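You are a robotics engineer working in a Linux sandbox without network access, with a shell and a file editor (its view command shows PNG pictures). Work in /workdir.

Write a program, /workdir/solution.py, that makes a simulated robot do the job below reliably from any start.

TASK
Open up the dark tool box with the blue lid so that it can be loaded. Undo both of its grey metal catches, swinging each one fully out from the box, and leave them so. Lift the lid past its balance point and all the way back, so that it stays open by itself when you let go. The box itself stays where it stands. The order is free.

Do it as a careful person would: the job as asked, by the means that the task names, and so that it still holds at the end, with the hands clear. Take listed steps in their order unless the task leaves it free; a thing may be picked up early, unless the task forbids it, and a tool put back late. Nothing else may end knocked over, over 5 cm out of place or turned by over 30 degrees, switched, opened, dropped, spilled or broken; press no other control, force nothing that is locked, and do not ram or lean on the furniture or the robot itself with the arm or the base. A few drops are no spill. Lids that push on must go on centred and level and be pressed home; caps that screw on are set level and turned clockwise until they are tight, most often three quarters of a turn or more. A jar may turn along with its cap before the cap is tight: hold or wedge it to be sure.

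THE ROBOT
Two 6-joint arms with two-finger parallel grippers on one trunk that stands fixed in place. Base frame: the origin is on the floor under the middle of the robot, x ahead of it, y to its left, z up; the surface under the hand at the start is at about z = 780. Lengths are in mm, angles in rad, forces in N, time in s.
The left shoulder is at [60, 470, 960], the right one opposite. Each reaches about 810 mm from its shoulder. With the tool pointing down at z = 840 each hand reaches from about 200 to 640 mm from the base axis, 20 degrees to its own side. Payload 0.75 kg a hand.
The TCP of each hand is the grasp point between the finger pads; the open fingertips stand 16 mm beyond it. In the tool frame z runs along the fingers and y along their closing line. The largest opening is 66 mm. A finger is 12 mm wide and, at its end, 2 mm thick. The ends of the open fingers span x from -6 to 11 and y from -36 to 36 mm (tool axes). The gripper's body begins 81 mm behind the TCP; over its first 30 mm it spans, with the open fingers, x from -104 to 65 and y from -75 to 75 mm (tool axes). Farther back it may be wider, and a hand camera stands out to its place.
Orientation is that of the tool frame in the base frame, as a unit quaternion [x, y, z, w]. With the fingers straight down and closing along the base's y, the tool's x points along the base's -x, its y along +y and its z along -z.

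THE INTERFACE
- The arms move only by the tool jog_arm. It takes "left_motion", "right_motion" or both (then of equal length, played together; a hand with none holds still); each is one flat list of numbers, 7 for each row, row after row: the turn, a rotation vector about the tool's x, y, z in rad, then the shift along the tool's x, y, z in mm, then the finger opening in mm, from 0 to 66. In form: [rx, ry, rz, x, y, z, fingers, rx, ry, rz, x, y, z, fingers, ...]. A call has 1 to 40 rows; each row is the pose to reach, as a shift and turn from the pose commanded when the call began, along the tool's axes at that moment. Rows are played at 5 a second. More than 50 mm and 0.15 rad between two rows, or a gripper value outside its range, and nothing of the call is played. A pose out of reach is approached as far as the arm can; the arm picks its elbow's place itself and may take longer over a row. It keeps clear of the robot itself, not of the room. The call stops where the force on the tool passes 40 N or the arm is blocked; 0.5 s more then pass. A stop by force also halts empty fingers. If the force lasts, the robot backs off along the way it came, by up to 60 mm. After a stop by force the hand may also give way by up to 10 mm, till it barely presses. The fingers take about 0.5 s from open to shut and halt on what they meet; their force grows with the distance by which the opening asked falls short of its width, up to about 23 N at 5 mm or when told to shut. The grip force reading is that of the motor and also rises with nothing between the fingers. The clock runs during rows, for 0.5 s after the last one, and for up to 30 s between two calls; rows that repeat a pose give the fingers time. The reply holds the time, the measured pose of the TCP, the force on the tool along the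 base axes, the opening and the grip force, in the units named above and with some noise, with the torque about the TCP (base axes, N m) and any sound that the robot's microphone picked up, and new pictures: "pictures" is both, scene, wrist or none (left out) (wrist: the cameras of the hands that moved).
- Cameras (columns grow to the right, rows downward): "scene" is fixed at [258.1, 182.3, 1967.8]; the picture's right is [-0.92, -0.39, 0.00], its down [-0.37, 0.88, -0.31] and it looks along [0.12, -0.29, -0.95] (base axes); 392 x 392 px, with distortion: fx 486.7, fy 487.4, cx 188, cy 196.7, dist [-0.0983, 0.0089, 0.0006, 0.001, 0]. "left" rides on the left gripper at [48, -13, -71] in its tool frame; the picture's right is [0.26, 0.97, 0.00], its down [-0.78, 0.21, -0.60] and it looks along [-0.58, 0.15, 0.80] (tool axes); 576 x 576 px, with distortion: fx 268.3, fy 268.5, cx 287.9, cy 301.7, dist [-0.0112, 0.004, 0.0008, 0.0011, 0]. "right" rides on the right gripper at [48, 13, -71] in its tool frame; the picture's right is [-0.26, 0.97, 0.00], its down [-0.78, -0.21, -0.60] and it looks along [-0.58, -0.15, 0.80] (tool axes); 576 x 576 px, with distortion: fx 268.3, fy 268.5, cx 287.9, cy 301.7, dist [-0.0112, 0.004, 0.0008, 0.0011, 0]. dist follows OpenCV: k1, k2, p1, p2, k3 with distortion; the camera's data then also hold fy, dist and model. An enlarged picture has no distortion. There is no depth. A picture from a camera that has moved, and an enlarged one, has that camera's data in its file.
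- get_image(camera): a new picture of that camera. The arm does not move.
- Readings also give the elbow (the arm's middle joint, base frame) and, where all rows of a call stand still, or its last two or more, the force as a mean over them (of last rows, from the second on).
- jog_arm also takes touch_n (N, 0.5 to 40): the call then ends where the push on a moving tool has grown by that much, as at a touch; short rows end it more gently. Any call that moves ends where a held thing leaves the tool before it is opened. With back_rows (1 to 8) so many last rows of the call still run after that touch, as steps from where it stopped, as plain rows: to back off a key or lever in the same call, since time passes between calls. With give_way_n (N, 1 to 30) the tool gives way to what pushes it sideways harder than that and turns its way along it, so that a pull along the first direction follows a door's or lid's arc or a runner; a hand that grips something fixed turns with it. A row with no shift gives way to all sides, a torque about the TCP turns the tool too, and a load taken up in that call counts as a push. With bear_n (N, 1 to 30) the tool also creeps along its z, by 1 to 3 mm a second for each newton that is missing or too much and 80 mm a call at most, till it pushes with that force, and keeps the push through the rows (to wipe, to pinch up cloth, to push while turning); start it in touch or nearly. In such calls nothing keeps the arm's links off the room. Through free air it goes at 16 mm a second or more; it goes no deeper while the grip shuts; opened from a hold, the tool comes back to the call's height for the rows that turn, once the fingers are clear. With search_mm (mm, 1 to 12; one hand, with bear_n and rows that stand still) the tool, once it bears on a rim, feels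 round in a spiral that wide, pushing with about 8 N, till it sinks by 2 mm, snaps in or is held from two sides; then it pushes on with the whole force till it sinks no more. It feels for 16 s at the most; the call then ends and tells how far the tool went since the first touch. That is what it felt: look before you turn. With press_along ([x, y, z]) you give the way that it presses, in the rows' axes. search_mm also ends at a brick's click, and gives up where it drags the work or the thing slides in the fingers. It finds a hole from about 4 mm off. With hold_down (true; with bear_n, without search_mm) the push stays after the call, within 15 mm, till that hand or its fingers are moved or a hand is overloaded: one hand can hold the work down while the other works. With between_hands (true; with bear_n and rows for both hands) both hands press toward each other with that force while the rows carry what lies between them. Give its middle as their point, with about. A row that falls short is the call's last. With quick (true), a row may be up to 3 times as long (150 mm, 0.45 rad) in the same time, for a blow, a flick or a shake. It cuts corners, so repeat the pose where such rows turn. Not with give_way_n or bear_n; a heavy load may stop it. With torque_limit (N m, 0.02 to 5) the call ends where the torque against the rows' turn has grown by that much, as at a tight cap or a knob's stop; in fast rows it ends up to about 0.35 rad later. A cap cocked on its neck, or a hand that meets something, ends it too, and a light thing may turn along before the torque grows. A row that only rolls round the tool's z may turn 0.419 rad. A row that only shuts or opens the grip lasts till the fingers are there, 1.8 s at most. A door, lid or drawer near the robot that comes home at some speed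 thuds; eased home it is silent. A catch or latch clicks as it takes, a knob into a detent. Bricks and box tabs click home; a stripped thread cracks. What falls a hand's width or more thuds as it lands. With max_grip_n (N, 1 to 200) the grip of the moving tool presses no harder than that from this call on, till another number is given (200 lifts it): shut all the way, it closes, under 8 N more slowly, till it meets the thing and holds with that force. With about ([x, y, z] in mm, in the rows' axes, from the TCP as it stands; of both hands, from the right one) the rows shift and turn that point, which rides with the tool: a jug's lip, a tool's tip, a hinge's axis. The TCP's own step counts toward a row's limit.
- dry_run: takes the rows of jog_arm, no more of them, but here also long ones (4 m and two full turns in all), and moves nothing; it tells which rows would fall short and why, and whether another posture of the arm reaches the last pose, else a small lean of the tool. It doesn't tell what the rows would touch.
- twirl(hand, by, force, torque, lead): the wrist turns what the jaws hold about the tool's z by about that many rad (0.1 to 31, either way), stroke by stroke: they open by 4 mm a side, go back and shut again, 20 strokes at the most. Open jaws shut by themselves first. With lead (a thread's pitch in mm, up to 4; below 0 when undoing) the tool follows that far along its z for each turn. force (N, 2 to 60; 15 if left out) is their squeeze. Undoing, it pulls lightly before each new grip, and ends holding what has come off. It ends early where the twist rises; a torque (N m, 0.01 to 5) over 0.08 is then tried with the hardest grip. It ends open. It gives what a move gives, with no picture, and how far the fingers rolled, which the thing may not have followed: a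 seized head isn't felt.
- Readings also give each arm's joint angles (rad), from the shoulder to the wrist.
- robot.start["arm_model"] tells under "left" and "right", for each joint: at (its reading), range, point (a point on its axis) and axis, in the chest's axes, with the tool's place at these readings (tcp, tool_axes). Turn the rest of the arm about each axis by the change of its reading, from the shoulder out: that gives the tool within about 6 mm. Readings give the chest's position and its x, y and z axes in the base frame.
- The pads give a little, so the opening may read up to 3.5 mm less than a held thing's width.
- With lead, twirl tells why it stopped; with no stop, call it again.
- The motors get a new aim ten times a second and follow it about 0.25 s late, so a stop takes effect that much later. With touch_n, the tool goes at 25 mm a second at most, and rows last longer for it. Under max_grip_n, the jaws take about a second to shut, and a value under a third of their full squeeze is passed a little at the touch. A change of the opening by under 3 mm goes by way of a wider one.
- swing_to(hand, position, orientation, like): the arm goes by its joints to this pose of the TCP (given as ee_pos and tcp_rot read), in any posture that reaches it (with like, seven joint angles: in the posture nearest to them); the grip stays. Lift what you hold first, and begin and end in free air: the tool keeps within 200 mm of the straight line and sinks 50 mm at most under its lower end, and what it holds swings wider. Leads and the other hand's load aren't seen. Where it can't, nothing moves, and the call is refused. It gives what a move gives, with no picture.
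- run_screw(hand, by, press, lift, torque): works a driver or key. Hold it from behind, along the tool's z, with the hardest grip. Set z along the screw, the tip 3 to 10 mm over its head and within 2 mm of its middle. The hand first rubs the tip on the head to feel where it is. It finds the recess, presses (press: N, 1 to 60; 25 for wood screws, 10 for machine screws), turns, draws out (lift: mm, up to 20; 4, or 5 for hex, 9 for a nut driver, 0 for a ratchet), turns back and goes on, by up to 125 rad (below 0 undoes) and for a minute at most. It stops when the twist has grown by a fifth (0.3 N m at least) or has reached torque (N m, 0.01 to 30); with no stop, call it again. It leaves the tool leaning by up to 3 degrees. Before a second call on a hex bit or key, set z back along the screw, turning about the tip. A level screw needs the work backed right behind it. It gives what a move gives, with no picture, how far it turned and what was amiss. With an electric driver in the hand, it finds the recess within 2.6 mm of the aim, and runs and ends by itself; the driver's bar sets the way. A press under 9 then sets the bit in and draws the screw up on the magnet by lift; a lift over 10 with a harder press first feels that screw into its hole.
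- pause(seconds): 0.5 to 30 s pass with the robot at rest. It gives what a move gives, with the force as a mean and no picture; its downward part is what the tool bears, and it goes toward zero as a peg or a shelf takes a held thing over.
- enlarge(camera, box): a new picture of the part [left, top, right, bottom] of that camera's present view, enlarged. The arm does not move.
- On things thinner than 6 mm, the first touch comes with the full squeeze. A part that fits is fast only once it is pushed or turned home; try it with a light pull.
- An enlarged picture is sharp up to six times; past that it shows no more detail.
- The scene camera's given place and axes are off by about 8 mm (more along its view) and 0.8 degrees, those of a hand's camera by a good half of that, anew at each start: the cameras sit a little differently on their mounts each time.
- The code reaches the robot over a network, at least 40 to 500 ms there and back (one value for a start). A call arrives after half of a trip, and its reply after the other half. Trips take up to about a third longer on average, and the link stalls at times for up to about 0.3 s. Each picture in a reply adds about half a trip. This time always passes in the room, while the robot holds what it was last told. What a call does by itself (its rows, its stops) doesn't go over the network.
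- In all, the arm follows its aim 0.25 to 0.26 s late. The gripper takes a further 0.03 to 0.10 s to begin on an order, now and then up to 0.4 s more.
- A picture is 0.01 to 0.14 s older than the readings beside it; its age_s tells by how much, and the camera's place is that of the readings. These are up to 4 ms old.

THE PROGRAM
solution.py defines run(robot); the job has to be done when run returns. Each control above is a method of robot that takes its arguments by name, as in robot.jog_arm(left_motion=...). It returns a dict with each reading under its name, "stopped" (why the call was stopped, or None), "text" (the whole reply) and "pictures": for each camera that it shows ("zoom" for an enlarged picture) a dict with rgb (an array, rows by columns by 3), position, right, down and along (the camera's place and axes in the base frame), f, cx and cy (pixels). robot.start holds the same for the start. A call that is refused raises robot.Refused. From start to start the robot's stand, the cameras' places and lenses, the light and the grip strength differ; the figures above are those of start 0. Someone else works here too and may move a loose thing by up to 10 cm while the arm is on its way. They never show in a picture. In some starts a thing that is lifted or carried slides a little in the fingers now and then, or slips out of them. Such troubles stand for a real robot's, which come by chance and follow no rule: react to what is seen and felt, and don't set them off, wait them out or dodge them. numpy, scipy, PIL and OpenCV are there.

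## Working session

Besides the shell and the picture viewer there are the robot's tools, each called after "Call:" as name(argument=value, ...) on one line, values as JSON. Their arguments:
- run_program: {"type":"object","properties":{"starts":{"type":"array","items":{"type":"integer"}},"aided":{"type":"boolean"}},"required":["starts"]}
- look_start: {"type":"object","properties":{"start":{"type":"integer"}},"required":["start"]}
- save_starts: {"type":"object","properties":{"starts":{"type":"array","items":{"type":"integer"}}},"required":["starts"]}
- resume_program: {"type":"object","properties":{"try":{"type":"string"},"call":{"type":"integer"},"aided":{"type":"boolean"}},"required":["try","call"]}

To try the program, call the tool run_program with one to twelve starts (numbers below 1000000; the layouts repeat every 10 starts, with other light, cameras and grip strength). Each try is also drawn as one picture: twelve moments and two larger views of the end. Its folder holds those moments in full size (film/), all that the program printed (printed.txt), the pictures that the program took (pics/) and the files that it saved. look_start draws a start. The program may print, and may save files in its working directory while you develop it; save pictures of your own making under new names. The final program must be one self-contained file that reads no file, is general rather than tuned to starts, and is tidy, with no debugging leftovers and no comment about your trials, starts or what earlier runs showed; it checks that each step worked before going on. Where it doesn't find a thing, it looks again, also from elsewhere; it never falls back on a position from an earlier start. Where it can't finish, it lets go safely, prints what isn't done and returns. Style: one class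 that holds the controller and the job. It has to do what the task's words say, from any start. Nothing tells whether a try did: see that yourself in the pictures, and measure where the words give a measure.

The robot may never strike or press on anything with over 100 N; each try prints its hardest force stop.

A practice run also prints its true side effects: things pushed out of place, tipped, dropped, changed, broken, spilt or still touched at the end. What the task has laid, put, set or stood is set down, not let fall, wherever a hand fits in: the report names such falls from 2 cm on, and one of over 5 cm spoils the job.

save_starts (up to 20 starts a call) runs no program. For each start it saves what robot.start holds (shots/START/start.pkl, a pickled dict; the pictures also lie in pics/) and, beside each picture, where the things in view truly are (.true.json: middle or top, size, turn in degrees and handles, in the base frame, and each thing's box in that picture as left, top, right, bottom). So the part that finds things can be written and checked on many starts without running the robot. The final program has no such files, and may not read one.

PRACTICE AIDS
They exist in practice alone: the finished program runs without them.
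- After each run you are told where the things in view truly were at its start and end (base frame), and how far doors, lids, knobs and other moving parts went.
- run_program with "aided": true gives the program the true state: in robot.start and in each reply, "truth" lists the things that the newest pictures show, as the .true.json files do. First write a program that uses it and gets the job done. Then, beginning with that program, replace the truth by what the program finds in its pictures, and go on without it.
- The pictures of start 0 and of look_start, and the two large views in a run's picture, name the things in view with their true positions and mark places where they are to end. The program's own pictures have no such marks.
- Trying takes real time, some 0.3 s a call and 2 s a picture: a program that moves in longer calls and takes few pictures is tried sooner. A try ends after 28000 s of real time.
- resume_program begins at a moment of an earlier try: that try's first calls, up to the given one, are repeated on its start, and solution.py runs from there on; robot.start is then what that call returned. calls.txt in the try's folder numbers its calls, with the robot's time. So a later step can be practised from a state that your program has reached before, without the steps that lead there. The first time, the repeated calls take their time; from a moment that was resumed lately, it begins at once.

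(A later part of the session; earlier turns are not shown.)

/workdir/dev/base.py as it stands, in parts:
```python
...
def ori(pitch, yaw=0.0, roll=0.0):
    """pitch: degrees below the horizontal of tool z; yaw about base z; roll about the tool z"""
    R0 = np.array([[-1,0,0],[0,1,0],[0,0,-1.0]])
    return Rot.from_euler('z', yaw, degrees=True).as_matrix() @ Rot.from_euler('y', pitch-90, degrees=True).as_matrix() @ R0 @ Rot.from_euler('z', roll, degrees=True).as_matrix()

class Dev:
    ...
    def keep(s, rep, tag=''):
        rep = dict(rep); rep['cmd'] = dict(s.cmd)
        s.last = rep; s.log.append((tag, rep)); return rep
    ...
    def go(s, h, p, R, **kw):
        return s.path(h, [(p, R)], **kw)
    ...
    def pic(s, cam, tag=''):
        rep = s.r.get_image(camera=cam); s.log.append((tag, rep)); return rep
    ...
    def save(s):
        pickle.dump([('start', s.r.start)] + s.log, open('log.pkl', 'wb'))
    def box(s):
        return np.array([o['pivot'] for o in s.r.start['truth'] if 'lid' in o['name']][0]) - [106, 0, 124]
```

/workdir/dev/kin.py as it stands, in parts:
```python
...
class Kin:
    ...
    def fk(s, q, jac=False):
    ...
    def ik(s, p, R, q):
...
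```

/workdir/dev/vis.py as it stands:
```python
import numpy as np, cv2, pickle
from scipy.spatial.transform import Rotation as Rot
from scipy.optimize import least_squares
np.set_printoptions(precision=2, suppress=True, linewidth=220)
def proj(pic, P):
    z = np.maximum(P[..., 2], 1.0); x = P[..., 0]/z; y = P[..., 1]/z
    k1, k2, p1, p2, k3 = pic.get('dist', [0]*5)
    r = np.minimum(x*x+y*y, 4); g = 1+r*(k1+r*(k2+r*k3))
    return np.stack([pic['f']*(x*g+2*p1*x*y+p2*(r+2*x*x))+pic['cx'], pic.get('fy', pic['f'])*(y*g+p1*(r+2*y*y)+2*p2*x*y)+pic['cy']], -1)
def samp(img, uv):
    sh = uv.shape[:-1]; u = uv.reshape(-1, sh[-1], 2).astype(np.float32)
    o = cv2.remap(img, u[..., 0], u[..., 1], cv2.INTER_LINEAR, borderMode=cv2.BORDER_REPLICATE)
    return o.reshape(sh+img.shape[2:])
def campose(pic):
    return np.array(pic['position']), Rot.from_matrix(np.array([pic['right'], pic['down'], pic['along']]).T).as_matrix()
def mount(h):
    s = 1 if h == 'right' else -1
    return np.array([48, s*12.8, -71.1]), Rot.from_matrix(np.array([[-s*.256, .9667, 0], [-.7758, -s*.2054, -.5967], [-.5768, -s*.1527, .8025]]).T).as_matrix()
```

View /workdir/m.png

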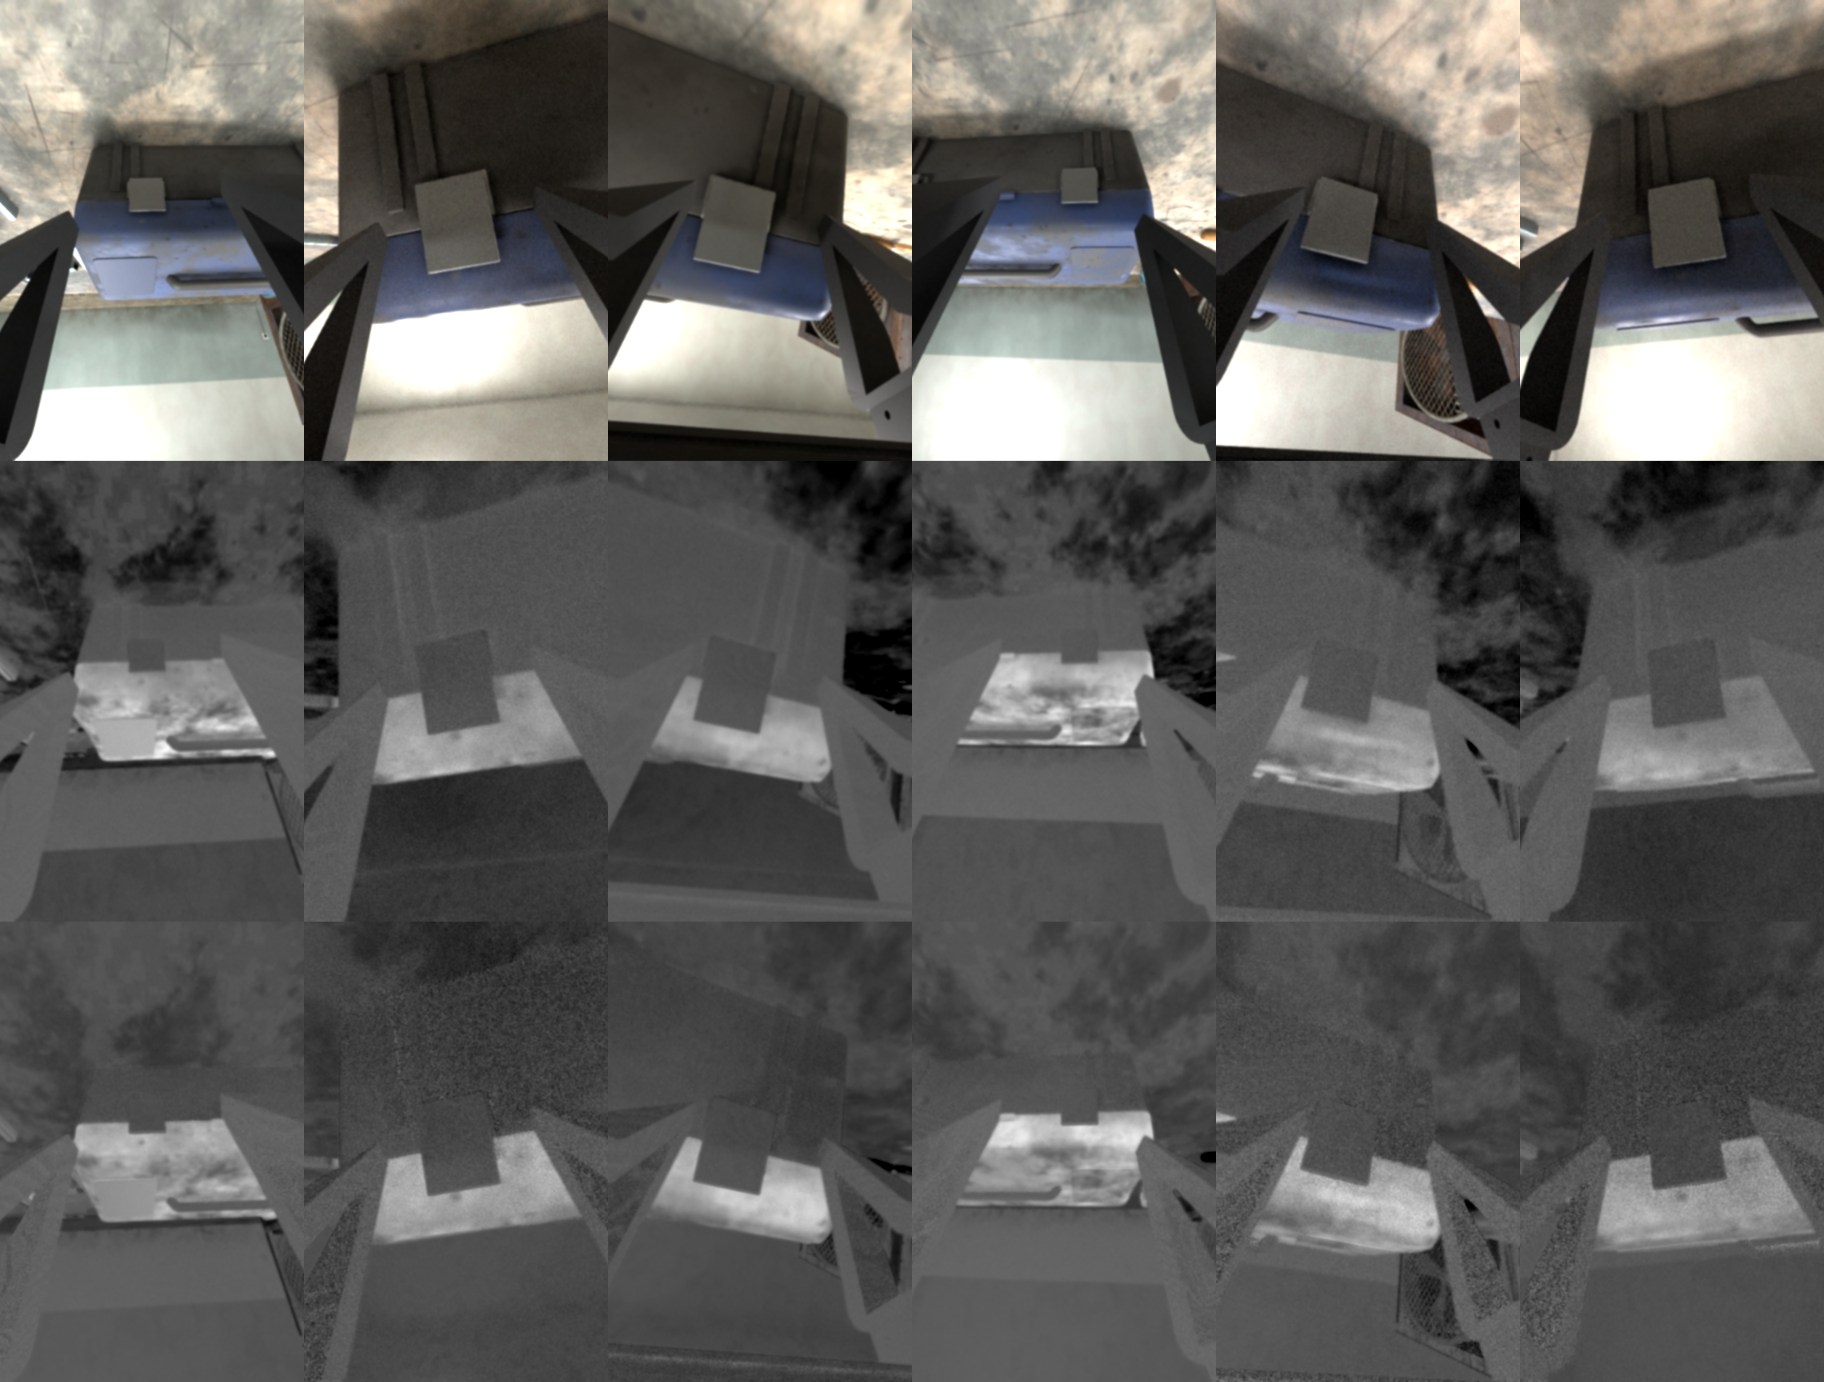

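```bash
cd /workdir/dev; cat > trk.py <<'EOF'
from vis import *
FM, FX = pickle.load(open('fingers.pkl', 'rb'))
def true_mount(s, h):
    x = FX[s, h]; p, R = mount(h); return p+x[:3], cv2.Rodrigues(x[3:])[0]@R
def finger_hidden(pic, mt, w, uv, margin=5):
    hid = np.zeros(uv.shape[:-1], bool)
    for sg in (1, -1):
        A = np.array([8.7, w/2, 16]); B = np.array([-1.1, w/2, 16]); A2 = A+[0, 2.2, 0]
        pts = np.array([A2+30*np.array([.206, .419, -1]), A2, A, B, B+40*np.array([-.358, .098, -1])])*[1, sg, 1]
        q = proj(pic, (pts-mt[0])@mt[1]); ins = np.ones_like(hid)
        for a, b in ((q[0], q[1]), (q[2], q[3]), (q[3], q[4])):
            t = (b-a)/np.linalg.norm(b-a); ins &= (uv-a)@(np.array([-t[1], t[0]])*sg) < margin
        hid |= ins
    return hid
NAMES = 'zs zt rt lx ly rc bx by xp hw z0 z1 ze xm'.split()
M0 = np.array([124, 180, 18, 100, 196, 15, 100, 196, 118, 19, 96, 146, 0, 20.])
def model(m):
    zs, zt, rt, lx, ly, rc, bx, by, xp, hw, z0, z1, ze, xm = m
    E = []
    def add(a, b, n, e, r, o, ch, w, name, e2=None):
        a = np.array(a, float); b = np.array(b, float); e = np.array(e, float); e2 = e if e2 is None else np.array(e2, float)
        for f in np.linspace(0, 1, n): E.append(np.r_[a+(b-a)*f, (b-a)/np.linalg.norm(b-a), e+(e2-e)*f, r, o, ch, w, name])
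    Z = (0, 0, 0)
    add((-104, -180, zs), (-104, 180, zs), 60, Z, 0, (0, 0, -1), 0, 1, 0)
    add((0, -175, zt-rt), (0, 175, zt-rt), 36, (lx-rt, 0, 0), rt, (0, 0, 1), 0, .5, 1)
    add((-bx, -175, ze), (-bx, 175, ze), 36, Z, 0, (0, 0, -1), 2, .5, 2)
    for s in (1, -1):
        add((0, s*(by+(200-by)*8/123-rc), 8), (0, s*(by+(200-by)*115/123-rc), 115), 12, (bx+(104-bx)*8/123-rc, 0, 0), rc, (0, s, 0), 2, .7, 3, (bx+(104-bx)*115/123-rc, 0, 0))
        add((0, s*(200-rc), 128), (0, s*(ly-rc), 158), 5, (104-rc, 0, 0), rc, (0, s, 0), 0, .7, 4, (lx-rc, 0, 0))
        add((-85, s*200, zs), (85, s*200, zs), 12, Z, 0, (0, 0, -1), 0, 1, 5)
        add((-bx+20, s*by, ze), (bx-20, s*by, ze), 12, Z, 0, (0, 0, -1), 2, .5, 6)
        add((0, s*(ly-rt), zt-rt), (0, s*(ly-rt), zt-rt), 0, Z, rt, (0, 0, 1), 0, .5, 6) if 0 else None
        c = s*112; xc = -xp+1.5
        add((xc, c-hw+3, z1-1), (xc, c+hw-3, z1-1), 14, (.5, 0, 0), 1, (0, 0, 1), 1, 1.5, 7)
        add((xc, c-hw+3, z0+1), (xc, c+hw-3, z0+1), 10, (.5, 0, 0), 1, (0, 0, -1), 3, .7, 8)
        for t in (1, -1):
            add((xc, c+t*(hw-1), z1-3), (xc, c+t*(hw-1), z1-14), 8, (.5, 0, 0), 1, (0, t, 0), 1, 1.5, 9)
            add((xc, c+t*(hw-1), z0+3), (xc, c+t*(hw-1), z0+20), 6, (.5, 0, 0), 1, (0, t, 0), 3, .5, 10)
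    return np.array(E)
def outline(E, eye):
    n = np.cross(E[:, 3:6], E[:, :3]-eye); n /= np.linalg.norm(n, axis=1)[:, None]
    n *= np.sign((n*E[:, 10:13]).sum(1))[:, None]
    return E[:, :3]+E[:, 6:9]*np.sign(n)+E[:, 9:10]*n, n
def chans(pic, s=.8):
    I = cv2.GaussianBlur(pic['rgb'].astype(np.float32), (0, 0), s)
    b = I[..., 2]-.5*(I[..., 0]+I[..., 1]); l = I.mean(2)
    return np.dstack([b, l])
# channel of each kind of edge, as outside minus inside > 0
KIND = np.array([[-1, 0], [1, 0], [0, 1], [0, -1.]])
def camof(p, R, mt, x):
    dR = Rot.from_rotvec(x[..., 3:]).as_matrix(); Rt = dR@R
    return p+x[..., :3]+Rt@mt[0], Rt@mt[1]
def visible(pic, mt, w, E, eye, Rc, P, uv, m):
    ok = (((P-eye)@Rc)[:, 2] > 30) & (uv > 8).all(1) & (uv < 568).all(1) & ~finger_hidden(pic, mt, w, uv)
    nm = E[:, 15]
    ok &= ~(np.isin(nm, (5, 6)) & (eye[1]*np.sign(P[:, 1]) < 230))
    f = (-m[8]-eye[0])/(P[:, 0]-eye[0]); Q = eye+(P-eye)*f[:, None]
    ok &= ~((nm < 7) & (np.minimum(np.abs(np.abs(Q[:, 1])-112), np.abs(np.abs(P[:, 1])-112)) < m[9]+5) & (Q[:, 2] > 90) & (Q[:, 2] < 150))
    ok &= ~((nm == 2) & (np.abs(np.abs(P[:, 1])-140) < 25))
    ray = P-eye; ray /= np.linalg.norm(ray, axis=1)[:, None]
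    ok &= ~((nm == 10) & (ray[:, 1]*E[:, 11] > -.1)) & ~((nm == 8) & (ray[:, 2] < -5))
    return ok
def normals(pic, eye, Rc, P, n, E):
    uv = proj(pic, (P-eye)@Rc); t = proj(pic, (P+E[:, 3:6]*.2-eye)@Rc)-uv; o = proj(pic, (P+n*.2-eye)@Rc)-uv
    t /= np.linalg.norm(t, axis=1)[:, None]+1e-9; k = np.c_[-t[:, 1], t[:, 0]]
    return uv, k*np.sign((k*o).sum(1))[:, None]
def coarse(pic, mt, w, p, R, m, sig):
    E = model(m); rng = np.random.default_rng(0); mu = np.zeros(6); C = np.diag(sig**2)
    for d in (10, 8, 6, 5, 4, 3, 2):
        I = chans(pic, d/2.5); eye, Rc = camof(p, R, mt, mu); P, n = outline(E, eye); uv, k = normals(pic, eye, Rc, P, n, E)
        ok = visible(pic, mt, w, E, eye, Rc, P, uv, m)
        X = rng.multivariate_normal(mu, C, 1500); e, Rs = camof(p, R, mt, X)
        U = proj(pic, (P[ok][None]-e[:, None])@Rs)
        c = ((samp(I, U+d*k[ok])-samp(I, U-d*k[ok]))*KIND[E[ok, 13].astype(int)]).sum(2)
        c = np.clip(c/15, -1, 1)*~finger_hidden(pic, mt, w, U, d)
        sc = c@E[ok, 14]-.3*((X/sig)**2).sum(1)
        b = X[np.argsort(-sc)[:60]]; mu = b.mean(0); C = 1.3*np.cov(b.T)
    return mu
def measure(pic, I, mt, w, p, R, x, m, L):
    E = model(m); eye, Rc = camof(p, R, mt, x); P, n = outline(E, eye); uv, k = normals(pic, eye, Rc, P, n, E)
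    ok = visible(pic, mt, w, E, eye, Rc, P, uv, m)
    o = np.arange(-L-1, L+1.01, .125); t = np.c_[-k[:, 1], k[:, 0]]
    pr = sum(samp(I, uv[:, None]+o[None, :, None]*k[:, None]+a*t[:, None]) for a in (-2, -1, 0, 1, 2))/5
    pr = (pr*KIND[E[:, 13].astype(int)][:, None]).sum(2)
    g = pr[:, 16:]-pr[:, :-16]; j = g.argmax(1)
    ok &= (g.max(1) > 4) & (j > 0) & (j < g.shape[1]-1)
    return uv+k*o[8:-8][j][:, None], k, ok
def resid(pic, mt, p, R, x, E, ob):
    eye, Rc = camof(p, R, mt, x); P, n = outline(E, eye)
    return ((proj(pic, (P-eye)@Rc)-ob[0])*ob[1]).sum(1)*ob[2]
def draw(pic, mt, w, p, R, x, m, s=2):
    E = model(m); eye, Rc = camof(p, R, mt, x); P, n = outline(E, eye); uv, k = normals(pic, eye, Rc, P, n, E)
    ok = visible(pic, mt, w, E, eye, Rc, P, uv, m)
    im = cv2.resize((255*(pic['rgb']/255)**.6).astype(np.uint8), None, fx=s, fy=s)
    for u, kk in zip(uv[ok], k[ok]): cv2.line(im, tuple(((u+.5)*s).astype(int)), tuple(((u+.5)*s+5*kk).astype(int)), (255, 0, 0), 1)
    return im
def load(run, s, tags=('box',)):
    L = pickle.load(open(f'../runs/{run}/log.pkl', 'rb')); out = []
    for tag, r in L:
        if tag in tags:
            B = np.array([o['pivot'] for o in r['truth'] if 'lid' in o['name']][0])-[106, 0, 124]
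            h = [k for k in r['pictures'] if k != 'scene'][0]; pic = r['pictures'][h]; cp, cR = campose(pic); n = mount(h)
            R = cR@n[1].T; p = cp-R@n[0]
            out.append(dict(s=s, h=h, pic=pic, mt=true_mount(s, h), w=r[h+'_grip_width'], p=p-B, R=R, B=B, r=r, start=L[0][1]))
    return out
EOF
cat > b1.py <<'EOF'
from trk import *
import time
D = sum((load(f'004_start{s}', s) for s in range(4)), [])
m = M0.copy(); sig = np.array([8, 8, 8, .05, .05, .05])
t = time.time()
for d in D: d['x'] = coarse(d['pic'], d['mt'], d['w'], d['p'], d['R'], m, sig); d['I'] = chans(d['pic'])
print(time.time()-t)
nm = len(m); ms = np.array([.3, 10, 10, 5, 5, 8, 5, 5, 1, 2, 2, 1, .01, 1])
for L in (8, 6, 4, 3, 3):
    for d in D: d['ob'] = measure(d['pic'], d['I'], d['mt'], d['w'], d['p'], d['R'], d['x'], m, L)
    for k in range(3):
        E = model(m); Es = [model(m+1e-3*e) for e in np.eye(nm)]; w = E[:, 14]/.7
        H = np.diag(1/ms**2); g = (m-M0)/ms**2; keep = []
        for d in D:
            f = lambda x, E: resid(d['pic'], d['mt'], d['p'], d['R'], x, E, d['ob'])
            r = f(d['x'], E); d['res'] = r
            Jx = np.array([(f(d['x']+1e-4*e, E)-r)/1e-4 for e in np.eye(6)]).T; Jm = np.array([(f(d['x'], e)-r)/1e-3 for e in Es]).T
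            W = w**2/(1+(r/(L/4))**2)**2
            A = Jx.T@(W[:, None]*Jx)+np.diag(1/sig**2); b = Jx.T@(W*r)+d['x']/sig**2; C = Jx.T@(W[:, None]*Jm)
            H += Jm.T@(W[:, None]*Jm)-C.T@np.linalg.solve(A, C); g += Jm.T@(W*r)-C.T@np.linalg.solve(A, b); keep.append((A, b, C))
        dm = -np.linalg.solve(H, g); m = m+dm
        for d, (A, b, C) in zip(D, keep): d['x'] = d['x']-np.linalg.solve(A, b+C@dm)
    print(dict(zip(NAMES, m.round(1).tolist())))
R = np.array([d['res'] for d in D]); OK = np.array([d['ob'][2] for d in D])
for n in range(11):
    s = OK & (E[:, 15] == n); print(n, s.sum(), np.median(R[s]).round(2), np.median(np.abs(R[s])).round(2), np.mean(np.abs(R[s]) > 1.5).round(2))
for d in D[:40]: print(d['s'], d['h'], d['x'][:3].round(1), np.degrees(d['x'][3:]).round(1), d['ob'][2].sum(), np.median(np.abs(d['res'][d['ob'][2]])).round(2))
pickle.dump((m, [d['x'] for d in D]), open('boxfit.pkl', 'wb'))
ims = [draw(d['pic'], d['mt'], d['w'], d['p'], d['R'], d['x'], m)[100:900, 130:1080][::-1, ::-1] for d in [D[i] for i in (0, 3, 8, 26, 31, 39)]]
cv2.imwrite('../m.png', np.vstack([np.hstack(ims[i:i+2]) for i in (0, 2, 4)])[..., ::-1])
EOF
time python3 b1.py
```

```text
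20.89364194869995
{'zs': 123.4, 'zt': 182.3, 'rt': 31.6, 'lx': 101.4, 'ly': 198.6, 'rc': 15.3, 'bx': 97.7, 'by': 193.4, 'xp': 116.5, 'hw': 20.1, 'z0': 97.3, 'z1': 149.9, 'ze': 0.0, 'xm': 20.0}
{'zs': 123.6, 'zt': 181.5, 'rt': 27.4, 'lx': 102.3, 'ly': 198.1, 'rc': 13.9, 'bx': 97.7, 'by': 193.4, 'xp': 117.1, 'hw': 20.2, 'z0': 97.8, 'z1': 150.6, 'ze': 0.0, 'xm': 20.0}
{'zs': 123.5, 'zt': 180.2, 'rt': 22.4, 'lx': 102.9, 'ly': 197.9, 'rc': 13.0, 'bx': 97.9, 'by': 193.6, 'xp': 117.4, 'hw': 20.2, 'z0': 97.9, 'z1': 150.7, 'ze': 0.0, 'xm': 20.0}
{'zs': 123.4, 'zt': 179.5, 'rt': 20.1, 'lx': 103.4, 'ly': 197.7, 'rc': 12.6, 'bx': 97.9, 'by': 193.7, 'xp': 117.5, 'hw': 20.2, 'z0': 97.9, 'z1': 150.8, 'ze': 0.0, 'xm': 20.0}
{'zs': 123.4, 'zt': 178.8, 'rt': 17.8, 'lx': 103.3, 'ly': 197.8, 'rc': 12.6, 'bx': 97.9, 'by': 193.8, 'xp': 117.6, 'hw': 20.2, 'z0': 97.9, 'z1': 150.7, 'ze': 0.0, 'xm': 20.0}
0 1100 -0.01 0.32 0.08
1 1324 0.04 0.35 0.07
2 1256 0.01 0.34 0.15
3 860 -0.01 0.13 0.01
4 64 0.21 0.28 0.0
5 88 -0.04 0.26 0.08
6 189 0.01 0.14 0.04
7 988 -0.0 0.17 0.0
8 849 0.02 0.25 0.04
9 979 -0.0 0.13 0.01
10 204 0.36 0.46 0.16
0 right [ 4.8 -3.7 -1.5] [-2.6 -0.2  0.4] 129 0.24
0 right [ 6.3 -3.  -0.9] [-2.5 -1.1  0.4] 120 0.26
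0 right [ 7.  -3.6  4. ] [-1.5  1.3  2.6] 80 0.26
0 right [ 6.3 -1.6  1.4] [-2.3 -1.3  1.1] 73 0.19
0 right [ 4.7 -3.2 -1. ] [-2.2 -0.4  0.9] 64 0.14
0 right [6.8 1.4 4.3] [-1.7 -2.1  0.9] 71 0.12
0 right [ 8.9 -1.9  0.8] [-1.6 -2.3  0.8] 88 0.46
0 right [ 2.4  2.5 -2.7] [-1.4  4.7  3.6] 82 0.49
0 right [-1.9  4.1 -3.9] [-0.6  0.8  3. ] 111 0.19
0 right [ 0.9 -2.4 -3. ] [-1.9  1.4  1.1] 118 0.17
0 left [ 2.2  5.9 -0.5] [-1.6  3.5  4.8] 156 0.15
0 left [ 4.5  9.2 -2.9] [-2.2  3.   5.8] 112 0.21
0 left [ 4.8 10.8 -4.3] [-2.6  2.2  5.4] 82 0.25
0 left [ 5.2 11.  -4.2] [-2.9  2.3  5.4] 71 0.25
0 left [ 2.3  7.7 -2.7] [-2.5  2.8  5.3] 70 0.23
0 left [ 7.5 13.2 -4.7] [-3.7  2.   5.3] 59 0.14
0 left [12.  10.2 -4. ] [-3.4  3.1  4.8] 70 0.4
0 left [ 6.7  9.7 -2.1] [-2.6  3.5  6. ] 87 0.18
0 left [ 5.4  6.4 -0.1] [-2.9  4.2  5.2] 97 0.28
0 left [-0.4  3.4  0.8] [-2.2  3.5  5. ] 109 0.23
1 right [0.4 1.7 0.3] [-1.2 -1.   2.1] 156 0.15
1 right [-1.4  3.2 -0. ] [-1.5 -1.3  2.2] 134 0.26
1 right [-1.7  4.6 -0.6] [-1.7 -1.5  2.1] 82 0.22
1 right [-1.4  4.1 -0.3] [-1.6 -1.4  2.1] 84 0.27
1 right [-0.8  2.5 -0.3] [-1.3 -1.   2.7] 92 0.23
1 right [-2.3  5.2 -0.3] [-2.  -0.8  2.2] 69 0.12
1 right [ 0.1  1.  -0.8] [-1.4 -1.5  3.1] 90 0.42
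1 right [-1.   0.1 -2.2] [-1.2 -2.1  3.7] 94 0.43
1 right [-1.2 -1.1 -2.6] [-1.4 -1.5  2.7] 115 0.25
1 right [ 0.3 -0.9 -0.8] [-1.  -0.6  2.3] 132 0.21
1 left [-0.8 -4.5  1.4] [ 2.2 -2.5 -4.6] 143 0.23
1 left [-1.4 -7.8  1.2] [ 3.2 -2.  -5. ] 116 0.3
1 left [-3.  -8.2  2.6] [ 3.6 -1.4 -4.8] 75 0.31
1 left [-3.  -8.6  1.5] [ 4.1 -2.5 -4.4] 77 0.34
1 left [-1.5 -5.8  1.6] [ 3.  -2.  -5.1] 82 0.29
1 left [ -5.1 -11.1   2.2] [ 4.2 -1.6 -3.8] 71 0.26
1 left [-5.2 -8.9  2.3] [ 4.3 -2.9 -4.8] 69 0.5
1 left [-4.8 -6.8 -0.2] [ 2.9 -3.4 -5.4] 118 0.35
1 left [-4.1 -4.5 -1.1] [ 3.1 -3.4 -5. ] 158 0.24
1 left [-0.2 -2.5 -1.3] [ 2.3 -2.6 -4.9] 150 0.25
real	0m31.159s
user	0m30.728s
sys	0m1.493s
```

View /workdir/m.png

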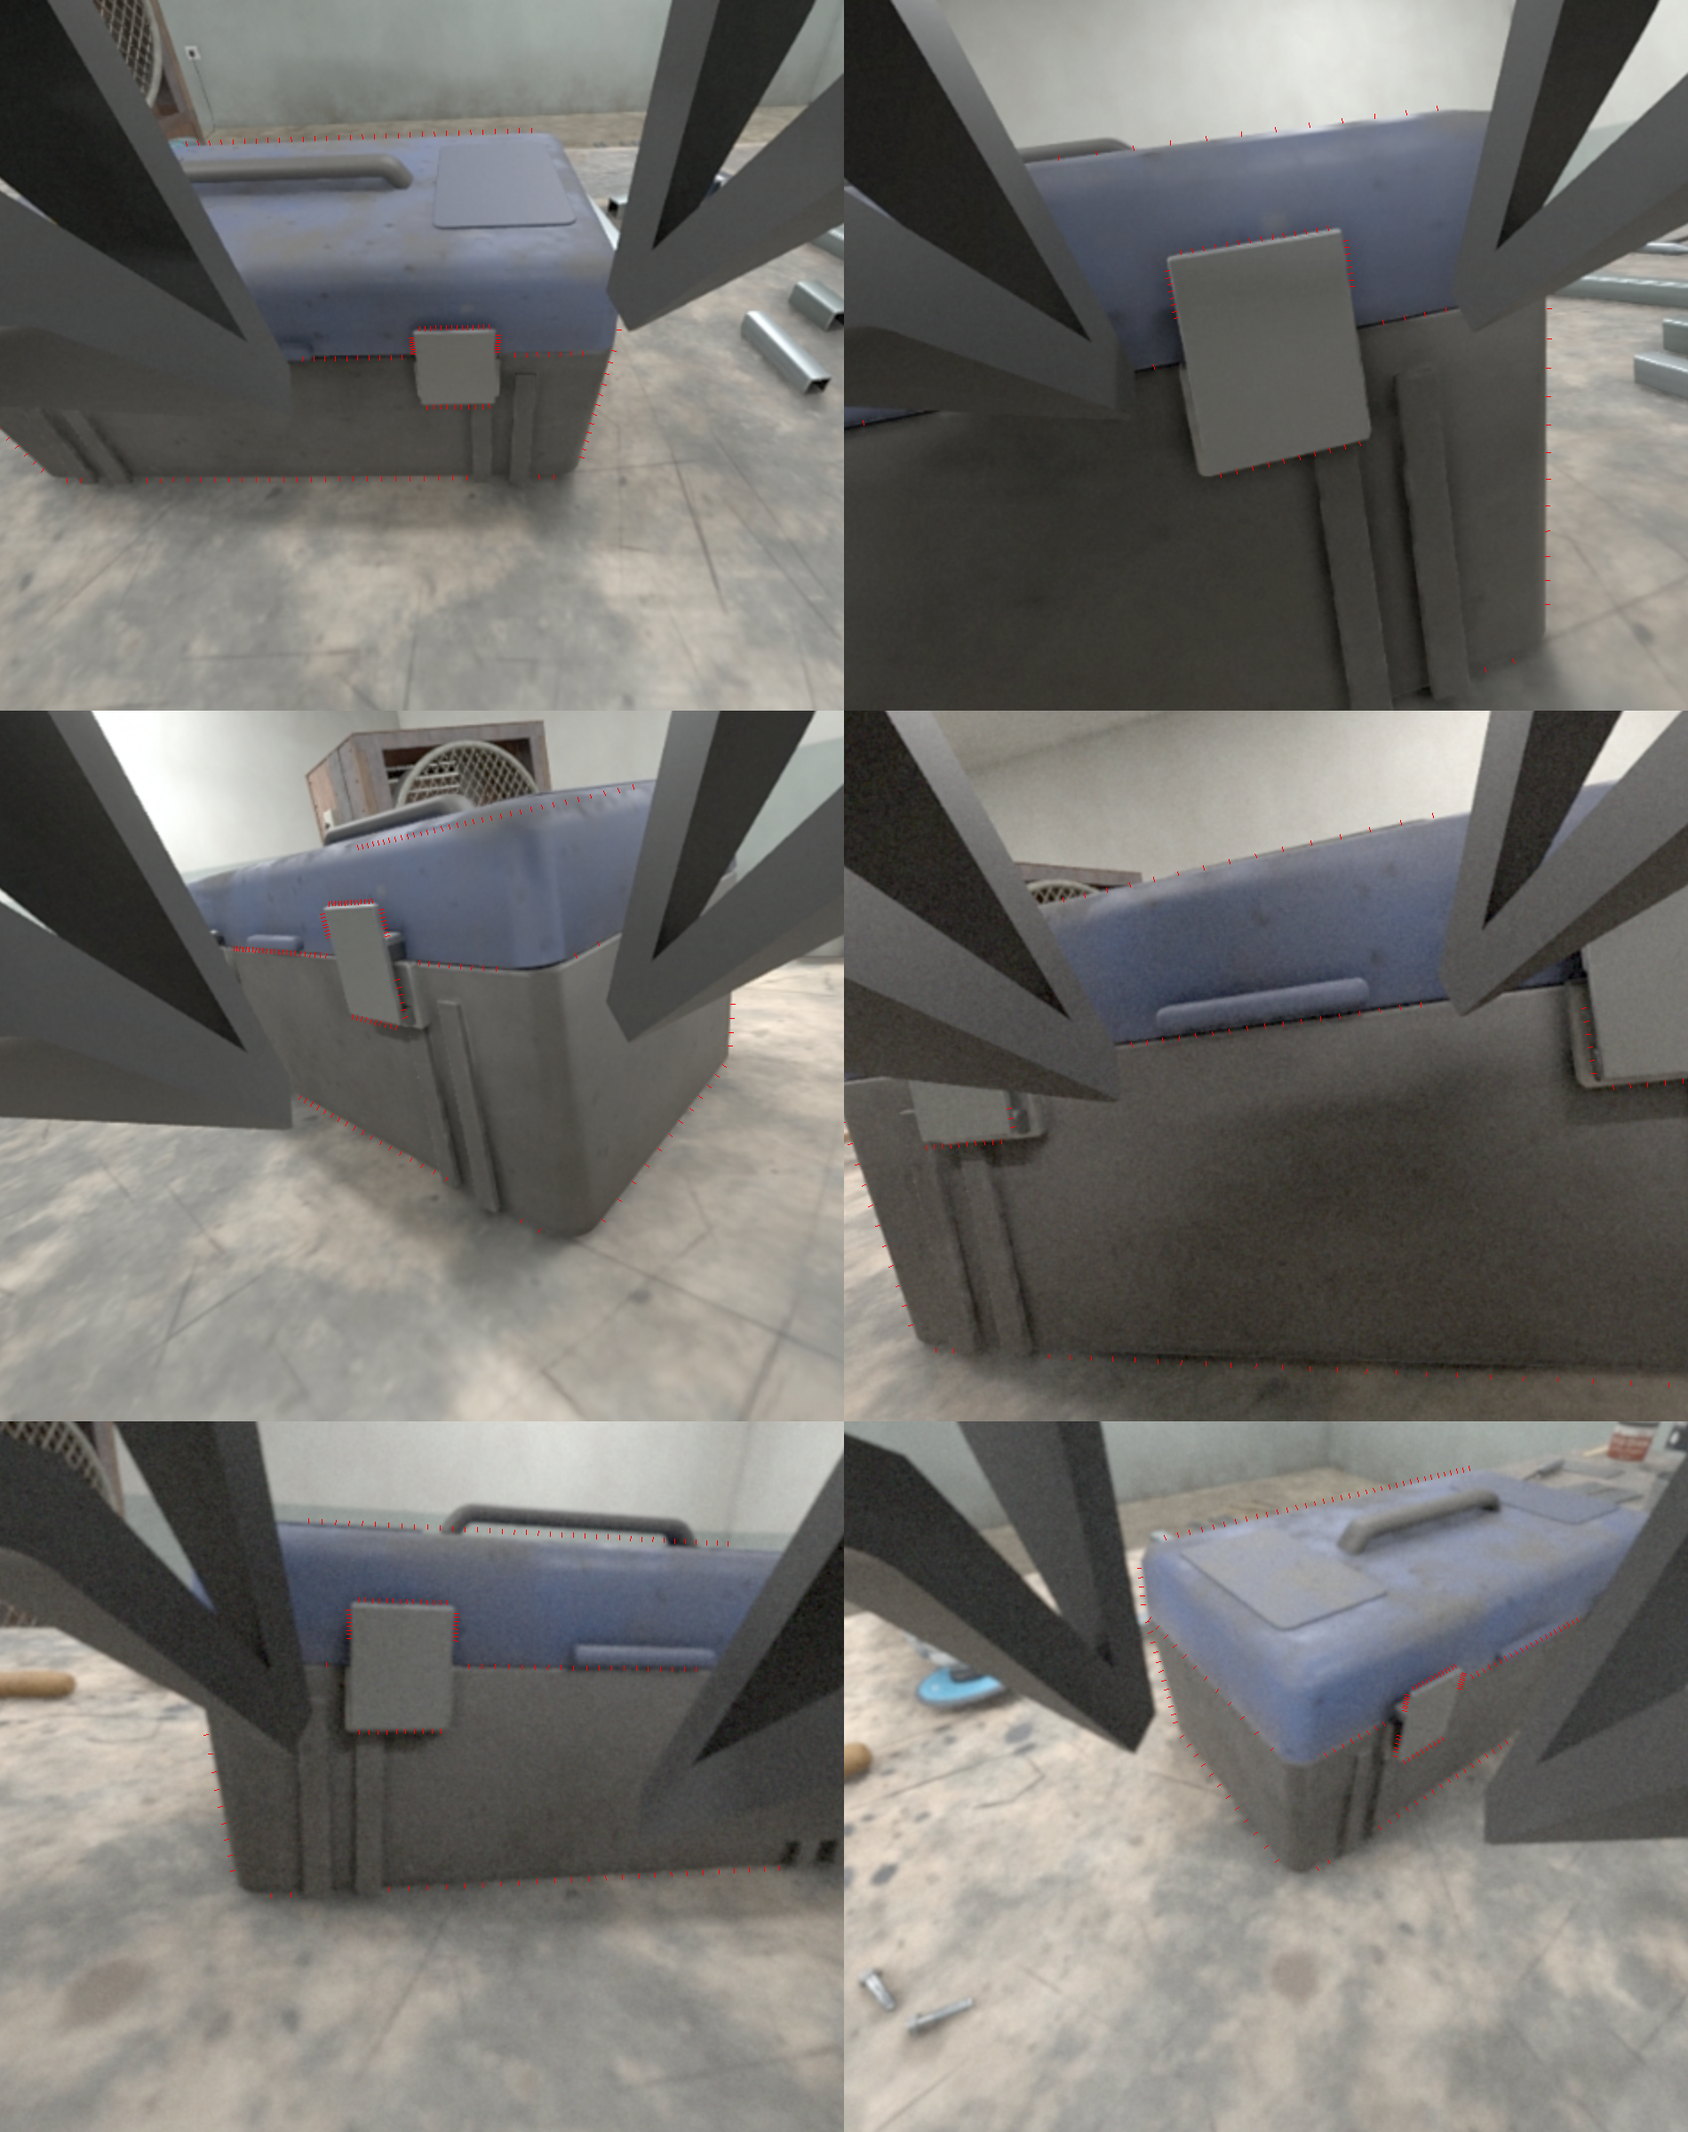

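```bash
cd /workdir/dev; cat > b2.py <<'EOF'
from trk import *
from kin import Kin
D = sum((load(f'004_start{s}', s) for s in range(4)), [])
m, XS = pickle.load(open('boxfit.pkl', 'rb'))
for d, x in zip(D, XS): d['x'] = x
for s in range(4):
    for h in ('right', 'left'):
        G = [d for d in D if d['s'] == s and d['h'] == h]; K = Kin(G[0]['start'], h)
        A = []; b = []
        for d in G:
            q = np.array(d['r'][h+'_joint angles'])[K.idx]; p, R, J = K.fk(q, True)
            T = np.zeros((6, 6)); T[:3, :3] = R; T[3:, 3:] = R
            Bm = np.zeros((6, 3)); Bm[:3] = np.eye(3)
            A.append(np.c_[J, T, Bm]*np.array([1, 1, 1, 100, 100, 100])[:, None]); b.append(d['x']*[1, 1, 1, 100, 100, 100])
        A = np.vstack(A); b = np.concatenate(b)
        for name, sg in (('joint', [.05]*6+[1e-3]*3+[1e-5]*3+[1e-3]*3), ('joint+tool', [.05]*6+[5]*3+[.05]*3+[1e-3]*3), ('tool+base', [1e-6]*6+[15]*3+[.1]*3+[15]*3), ('all', [.05]*6+[5]*3+[.05]*3+[10]*3)):
            sg = np.array(sg); W = np.ones(len(b))
            for _ in range(5):
                x = np.linalg.solve(A.T@(W[:, None]*A)+np.diag(1/sg**2), A.T@(W*b)); r = (b-A@x); W = 1/(1+(r/2)**2)
            r = r.reshape(-1, 6)
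            print(s, h, name.ljust(11), 'dq', np.degrees(x[:6]).round(1), 'tool', x[6:9].round(1), np.degrees(x[9:12]).round(1), 'base', x[12:].round(1), 'res', np.sqrt((r**2).mean(0)).round(1))
EOF
python3 b2.py
```

```text
0 right joint       dq [-0.1  1.1 -1.  -1.5  1.9 -0.9] tool [-0. -0.  0.] [-0. -0. -0.] base [ 0.  0. -0.] res [1.  1.5 1.2 0.9 2.6 1.8]
0 right joint+tool  dq [ 0.1  0.8 -0.7 -1.5  1.7 -0.4] tool [-1.9 -0.6  1.5] [-0.5 -0.  -0.4] base [0. 0. 0.] res [0.9 1.  1.1 0.5 2.6 1.3]
0 right tool+base   dq [ 0.  0.  0. -0.  0. -0.] tool [-3.5  1.7  9.2] [ 0.7 -0.2 -1.9] base [-2.2 -5.3  5. ] res [1.5 2.1 1.9 1.3 4.2 2.2]
0 right all         dq [-0.1  0.3 -0.1 -1.5  1.6 -0.5] tool [ 0.2 -1.9  0.1] [-0.6 -0.1 -0.5] base [2.9 5.2 0.2] res [0.8 0.8 1.  0.6 2.6 1.3]
0 left joint       dq [-1.4 -0.2  0.1  2.9  0.7  3.4] tool [ 0.  0. -0.] [ 0.  0. -0.] base [ 0.  0. -0.] res [1.  0.4 0.6 0.4 0.4 0.3]
0 left joint+tool  dq [-1.4  0.  -0.3  2.7  1.   1.7] tool [ 0.7  0.4 -0.6] [ 0.3  0.1 -1.7] base [ 0. -0. -0.] res [0.9 0.5 0.5 0.4 0.2 0.3]
0 left tool+base   dq [-0.  0.  0.  0.  0.  0.] tool [6.1 2.9 7.3] [-0.8  2.3 -6.1] base [4.1 6.6 6.5] res [2.1 3.4 1.8 2.8 1.1 1.4]
0 left all         dq [-1.5 -0.5  0.5  2.8  0.9  1.7] tool [ 1.8  2.2 -0.9] [ 0.4 -0.1 -1.7] base [ 1.9 -4.8  0.5] res [0.7 0.4 0.3 0.4 0.3 0.3]
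1 right joint       dq [ 0.4  0.1  0.1 -1.  -0.4 -1.8] tool [ 0. -0. -0.] [ 0. -0. -0.] base [-0. -0. -0.] res [1.1 1.2 0.5 0.4 1.1 1. ]
1 right joint+tool  dq [ 0.3  0.4 -0.3 -0.9 -0.1 -1. ] tool [ 1.7  0.2 -1.2] [-0.1 -0.6 -1. ] base [-0.  0. -0.] res [0.9 1.  0.4 0.3 0.5 0.9]
1 right tool+base   dq [ 0. -0. -0. -0. -0. -0.] tool [ 1.7  1.8 -4.6] [-0.2 -0.8 -2.9] base [ 3.1  1.6 -3.2] res [0.7 1.1 1.2 1.1 0.6 1.1]
1 right all         dq [-0.3  0.1 -0.4 -1.   0.1 -1.3] tool [ 1.5 -1.4 -3.9] [-0.5 -0.3 -1.3] base [-2.2  6.  -5.2] res [0.5 0.8 0.4 0.4 0.5 0.8]
1 left joint       dq [ 1.1  0.4 -0.3 -2.2 -0.3 -4. ] tool [ 0. -0. -0.] [-0.  0.  0.] base [-0. -0.  0.] res [0.8 0.5 0.6 0.5 0.5 0.5]
1 left joint+tool  dq [ 0.9  0.3 -0.2 -2.1 -0.4 -2.1] tool [ 0.3 -1.6 -0.3] [-0.3 -0.   2.1] base [-0. -0. -0.] res [0.5 0.4 0.5 0.4 0.5 0.4]
1 left tool+base   dq [ 0. -0. -0. -0. -0. -0.] tool [-4.2 -3.  -6.6] [ 0.  -1.5  6.1] base [-1.3 -4.6 -6.3] res [0.7 2.6 1.5 2.  0.8 1.1]
1 left all         dq [ 0.5  0.3 -0.3 -2.2 -0.4 -2.2] tool [ 0.3 -0.8 -0.5] [-0.1  0.1  2.2] base [-3.6 -2.8 -0.9] res [0.4 0.3 0.5 0.4 0.6 0.4]
2 right joint       dq [-0.9 -0.4  0.6  2.7 -0.9 -3.6] tool [ 0. -0. -0.] [-0. -0. -0.] base [-0. -0. -0.] res [1.6 1.1 1.  0.3 2.5 0.8]
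2 right joint+tool  dq [-0.9 -0.2  0.4  2.7 -0.6 -1.8] tool [ 0.6 -0.5 -0.6] [-0.1 -0.2 -1.8] base [-0.  0. -0.] res [1.5 1.1 1.1 0.3 2.4 0.7]
2 right tool+base   dq [-0.  0.  0.  0. -0. -0.] tool [ 4.8 -6.4  1.1] [-0.4  1.2 -1. ] base [0.6 2.  0.1] res [1.8 4.1 3.3 2.4 2.2 1.5]
2 right all         dq [-1.7 -0.1 -0.1  2.6 -0.6 -2.1] tool [ 0.1 -2.7 -1.1] [-0.6 -0.  -2.1] base [-6.1  5.7 -2.3] res [1.1 1.  1.1 0.2 2.5 0.7]
2 left joint       dq [-0.3 -0.   0.3  0.6 -0.   1.7] tool [ 0.  0. -0.] [ 0. -0. -0.] base [-0.  0. -0.] res [1.  0.6 0.3 0.4 0.5 0.6]
2 left joint+tool  dq [-0.4  0.1 -0.   0.6  0.2  0.8] tool [ 0.8  0.1 -0.6] [ 0.1 -0.2 -0.8] base [ 0. -0.  0.] res [0.9 0.5 0.3 0.4 0.3 0.6]
2 left tool+base   dq [-0.  0.  0.  0.  0.  0.] tool [1.2 0.7 1.1] [-0.1  0.2 -2.2] base [ 0.5  2.1 -0.4] res [1.2 1.1 0.7 0.6 0.4 0.7]
2 left all         dq [-0.6  0.   0.2  0.6  0.1  0.8] tool [ 1.5  1.  -0.3] [ 0.2 -0.3 -0.8] base [-0.4 -2.9  0.9] res [0.8 0.5 0.3 0.4 0.3 0.6]
3 right joint       dq [ 0.7  0.2  0.1 -1.5 -0.3 -0. ] tool [ 0.  0. -0.] [ 0. -0. -0.] base [-0.  0. -0.] res [1.1 1.  0.6 0.4 1.  0.7]
3 right joint+tool  dq [ 0.5  0.3 -0.1 -1.4 -0.2 -0.1] tool [ 0.8  0.6 -0.5] [ 0.1 -0.4 -0.1] base [ 0.  0. -0.] res [1.  1.  0.6 0.4 0.6 0.6]
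3 right tool+base   dq [ 0. -0. -0. -0.  0. -0.] tool [-0.3  3.3 -5.2] [-0.2 -0.9 -1.5] base [ 2.5  0.7 -4.1] res [0.8 1.5 1.8 1.5 0.8 1. ]
3 right all         dq [-0.1 -0.3  0.1 -1.4  0.  -0.4] tool [ 1.3 -1.  -4. ] [-0.2 -0.2 -0.4] base [ 0.3  6.3 -5.1] res [0.6 0.7 0.5 0.4 0.5 0.6]
3 left joint       dq [ 1.7  1.  -0.7 -4.2 -0.3 -2.3] tool [ 0. -0. -0.] [-0. -0.  0.] base [-0. -0.  0.] res [1.3 1.1 0.6 0.6 0.7 1.7]
3 left joint+tool  dq [ 1.4  1.  -0.6 -3.9 -0.3 -1.3] tool [ 0.5 -2.  -1.1] [-0.2 -0.3  1.3] base [-0. -0. -0.] res [1.3 0.9 0.5 0.4 0.6 1.9]
3 left tool+base   dq [ 0. -0.  0. -0.  0. -0.] tool [ -7.7  -4.3 -12.3] [ 0.3 -3.3  5.7] base [ -0.5  -7.4 -13.1] res [1.4 4.2 2.7 3.7 1.1 3.4]
3 left all         dq [ 0.8  0.7 -0.3 -4.  -0.5 -1.5] tool [ 1.5  0.8 -1.1] [ 0.1 -0.3  1.5] base [-4.4 -7.   0.4] res [1.1 0.8 0.5 0.3 0.5 1.9]
```

```bash
cd /workdir/dev; cat > e4.py <<'EOF'
def run(robot):
    d = Dev(robot); B = d.box()
    d.show = lambda *a: None
    try:
        for h, sg in (('right', -1), ('left', 1)):
            K = Kin(robot.start, h)
            d.go(h, B+[-230, sg*112, 260], ori(70, -sg*15))
            d.go(h, B+[-210, sg*112, 170], ori(40, 0), tag=h)
            for i in range(4):
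                d.keep(robot.pause(seconds=1.0), h)
            q0, e = K.ik(*d.cmd[h], np.array(d.last[h+'_joint angles'])[K.idx])
            seq = list(np.arange(0, 3.1, .3))+list(np.arange(3, -3.1, -.3))+list(np.arange(-3, 0.1, .5))+[2, 0, 2, 0, -2, 0, 4, 0, -4, 0]
            for a in seq:
                d.go(h, *K.fk(q0+np.radians(a)*np.array([1, -1, 1, 1, 1, 1])*[-sg, 1, 1, 1, 1, 1]), tag=h)
            d.go(h, [300, sg*470, 1158], ori(90))
    finally:
        d.save()
EOF
cat base.py kin.py e4.py > ../solution.py; python3 -c "import matplotlib; print(matplotlib.__version__)"
```

```text
Traceback (most recent call last):
  File "<string>", line 1, in <module>
    import matplotlib; print(matplotlib.__version__)
    ^^^^^^^^^^^^^^^^^
ModuleNotFoundError: No module named 'matplotlib'
```

Call:
run_program(starts=[1,3], aided=true)

```text
start 1: the program ran to its end; ended at 110 s after 112 calls; force stops 0; side effects: none; picture: runs/005_start1/film.png
truly, at the start (base frame, mm): left tool box catch middle [466.0, 12.0, 901.0], turned to 0.0 degrees (shut 0.0, open 90.0); right tool box catch middle [466.0, -212.0, 901.0], turned to 0.0 degrees (shut 0.0, open 90.0); tool box lid middle [578.0, -100.0, 947.0], turned to -0.0 degrees (shut 0.0, open 105.0); socket switch middle [324.0, 695.0, 834.0], turned to 10.0 degrees (shut -10.0, open 10.0); grinder plug middle [325.0, 780.0, 842.0], turned 90.0 degrees; fine grinding disc middle [548.0, 470.0, 789.0], turned 120.0 degrees
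truly, at the end (base frame, mm): left tool box catch middle [466.0, 12.0, 901.0], turned to 0.0 degrees (shut 0.0, open 90.0); right tool box catch middle [466.0, -212.0, 901.0], turned to 0.0 degrees (shut 0.0, open 90.0); tool box lid middle [578.0, -100.0, 947.0], turned to -0.0 degrees (shut 0.0, open 105.0); socket switch middle [324.0, 695.0, 834.0], turned to 10.0 degrees (shut -10.0, open 10.0); grinder plug middle [325.0, 780.0, 842.0], turned 90.0 degrees
truly, parts that move: left tool box catch turns from 0 (shut) to 90 (open) degrees: 0 at the start, 0 to 0 on the way, 0 at the end; right tool box catch turns from 0 (shut) to 90 (open) degrees: 0 at the start, 0 to 0 on the way, 0 at the end; tool box lid turns from 0 (shut) to 105 (open) degrees: -0 at the start, -0 to -0 on the way, -0 at the end; socket switch turns from -10 (shut) to 10 (open) degrees: 10 at the start, 10 to 10 on the way, 10 at the end

start 3: the program ran to its end; ended at 114 s after 112 calls; force stops 0; side effects: none; picture: runs/005_start3/film.png
truly, at the start (base frame, mm): left tool box catch middle [416.0, 12.0, 901.0], turned to 0.0 degrees (shut 0.0, open 90.0); right tool box catch middle [416.0, -212.0, 901.0], turned to 0.0 degrees (shut 0.0, open 90.0); tool box lid middle [528.0, -100.0, 947.0], turned to -0.0 degrees (shut 0.0, open 105.0); socket switch middle [274.0, 695.0, 834.0], turned to 10.0 degrees (shut -10.0, open 10.0); fine grinding disc middle [498.0, 470.0, 789.0], turned 120.0 degrees; tube offcut middle [510.0, -570.0, 792.0], turned 110.0 degrees; grinder plug middle [275.0, 780.0, 842.0], turned 90.0 degrees; spigot tube middle [540.0, -485.0, 790.0], turned -173.0 degrees; small bolt middle [481.0, 299.0, 784.0], turned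 170.0 degrees
truly, at the end (base frame, mm): left tool box catch middle [416.0, 12.0, 901.0], turned to 0.0 degrees (shut 0.0, open 90.0); right tool box catch middle [416.0, -212.0, 901.0], turned to 0.0 degrees (shut 0.0, open 90.0); tool box lid middle [528.0, -100.0, 947.0], turned to -0.0 degrees (shut 0.0, open 105.0); socket switch middle [274.0, 695.0, 834.0], turned to 10.0 degrees (shut -10.0, open 10.0); fine grinding disc middle [498.0, 470.0, 789.0], turned 120.0 degrees; grinder plug middle [275.0, 780.0, 842.0], turned 90.0 degrees; tube offcut middle [510.0, -570.0, 792.0], turned 110.0 degrees; spigot tube middle [540.0, -485.0, 790.0], turned -173.0 degrees; small bolt middle [481.0, 299.0, 784.0], turned 170.0 degrees
truly, parts that move: left tool box catch turns from 0 (shut) to 90 (open) degrees: 0 at the start, 0 to 0 on the way, 0 at the end; right tool box catch turns from 0 (shut) to 90 (open) degrees: 0 at the start, 0 to 0 on the way, 0 at the end; tool box lid turns from 0 (shut) to 105 (open) degrees: -0 at the start, -0 to -0 on the way, -0 at the end; socket switch turns from -10 (shut) to 10 (open) degrees: 10 at the start, 10 to 10 on the way, 10 at the end
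```

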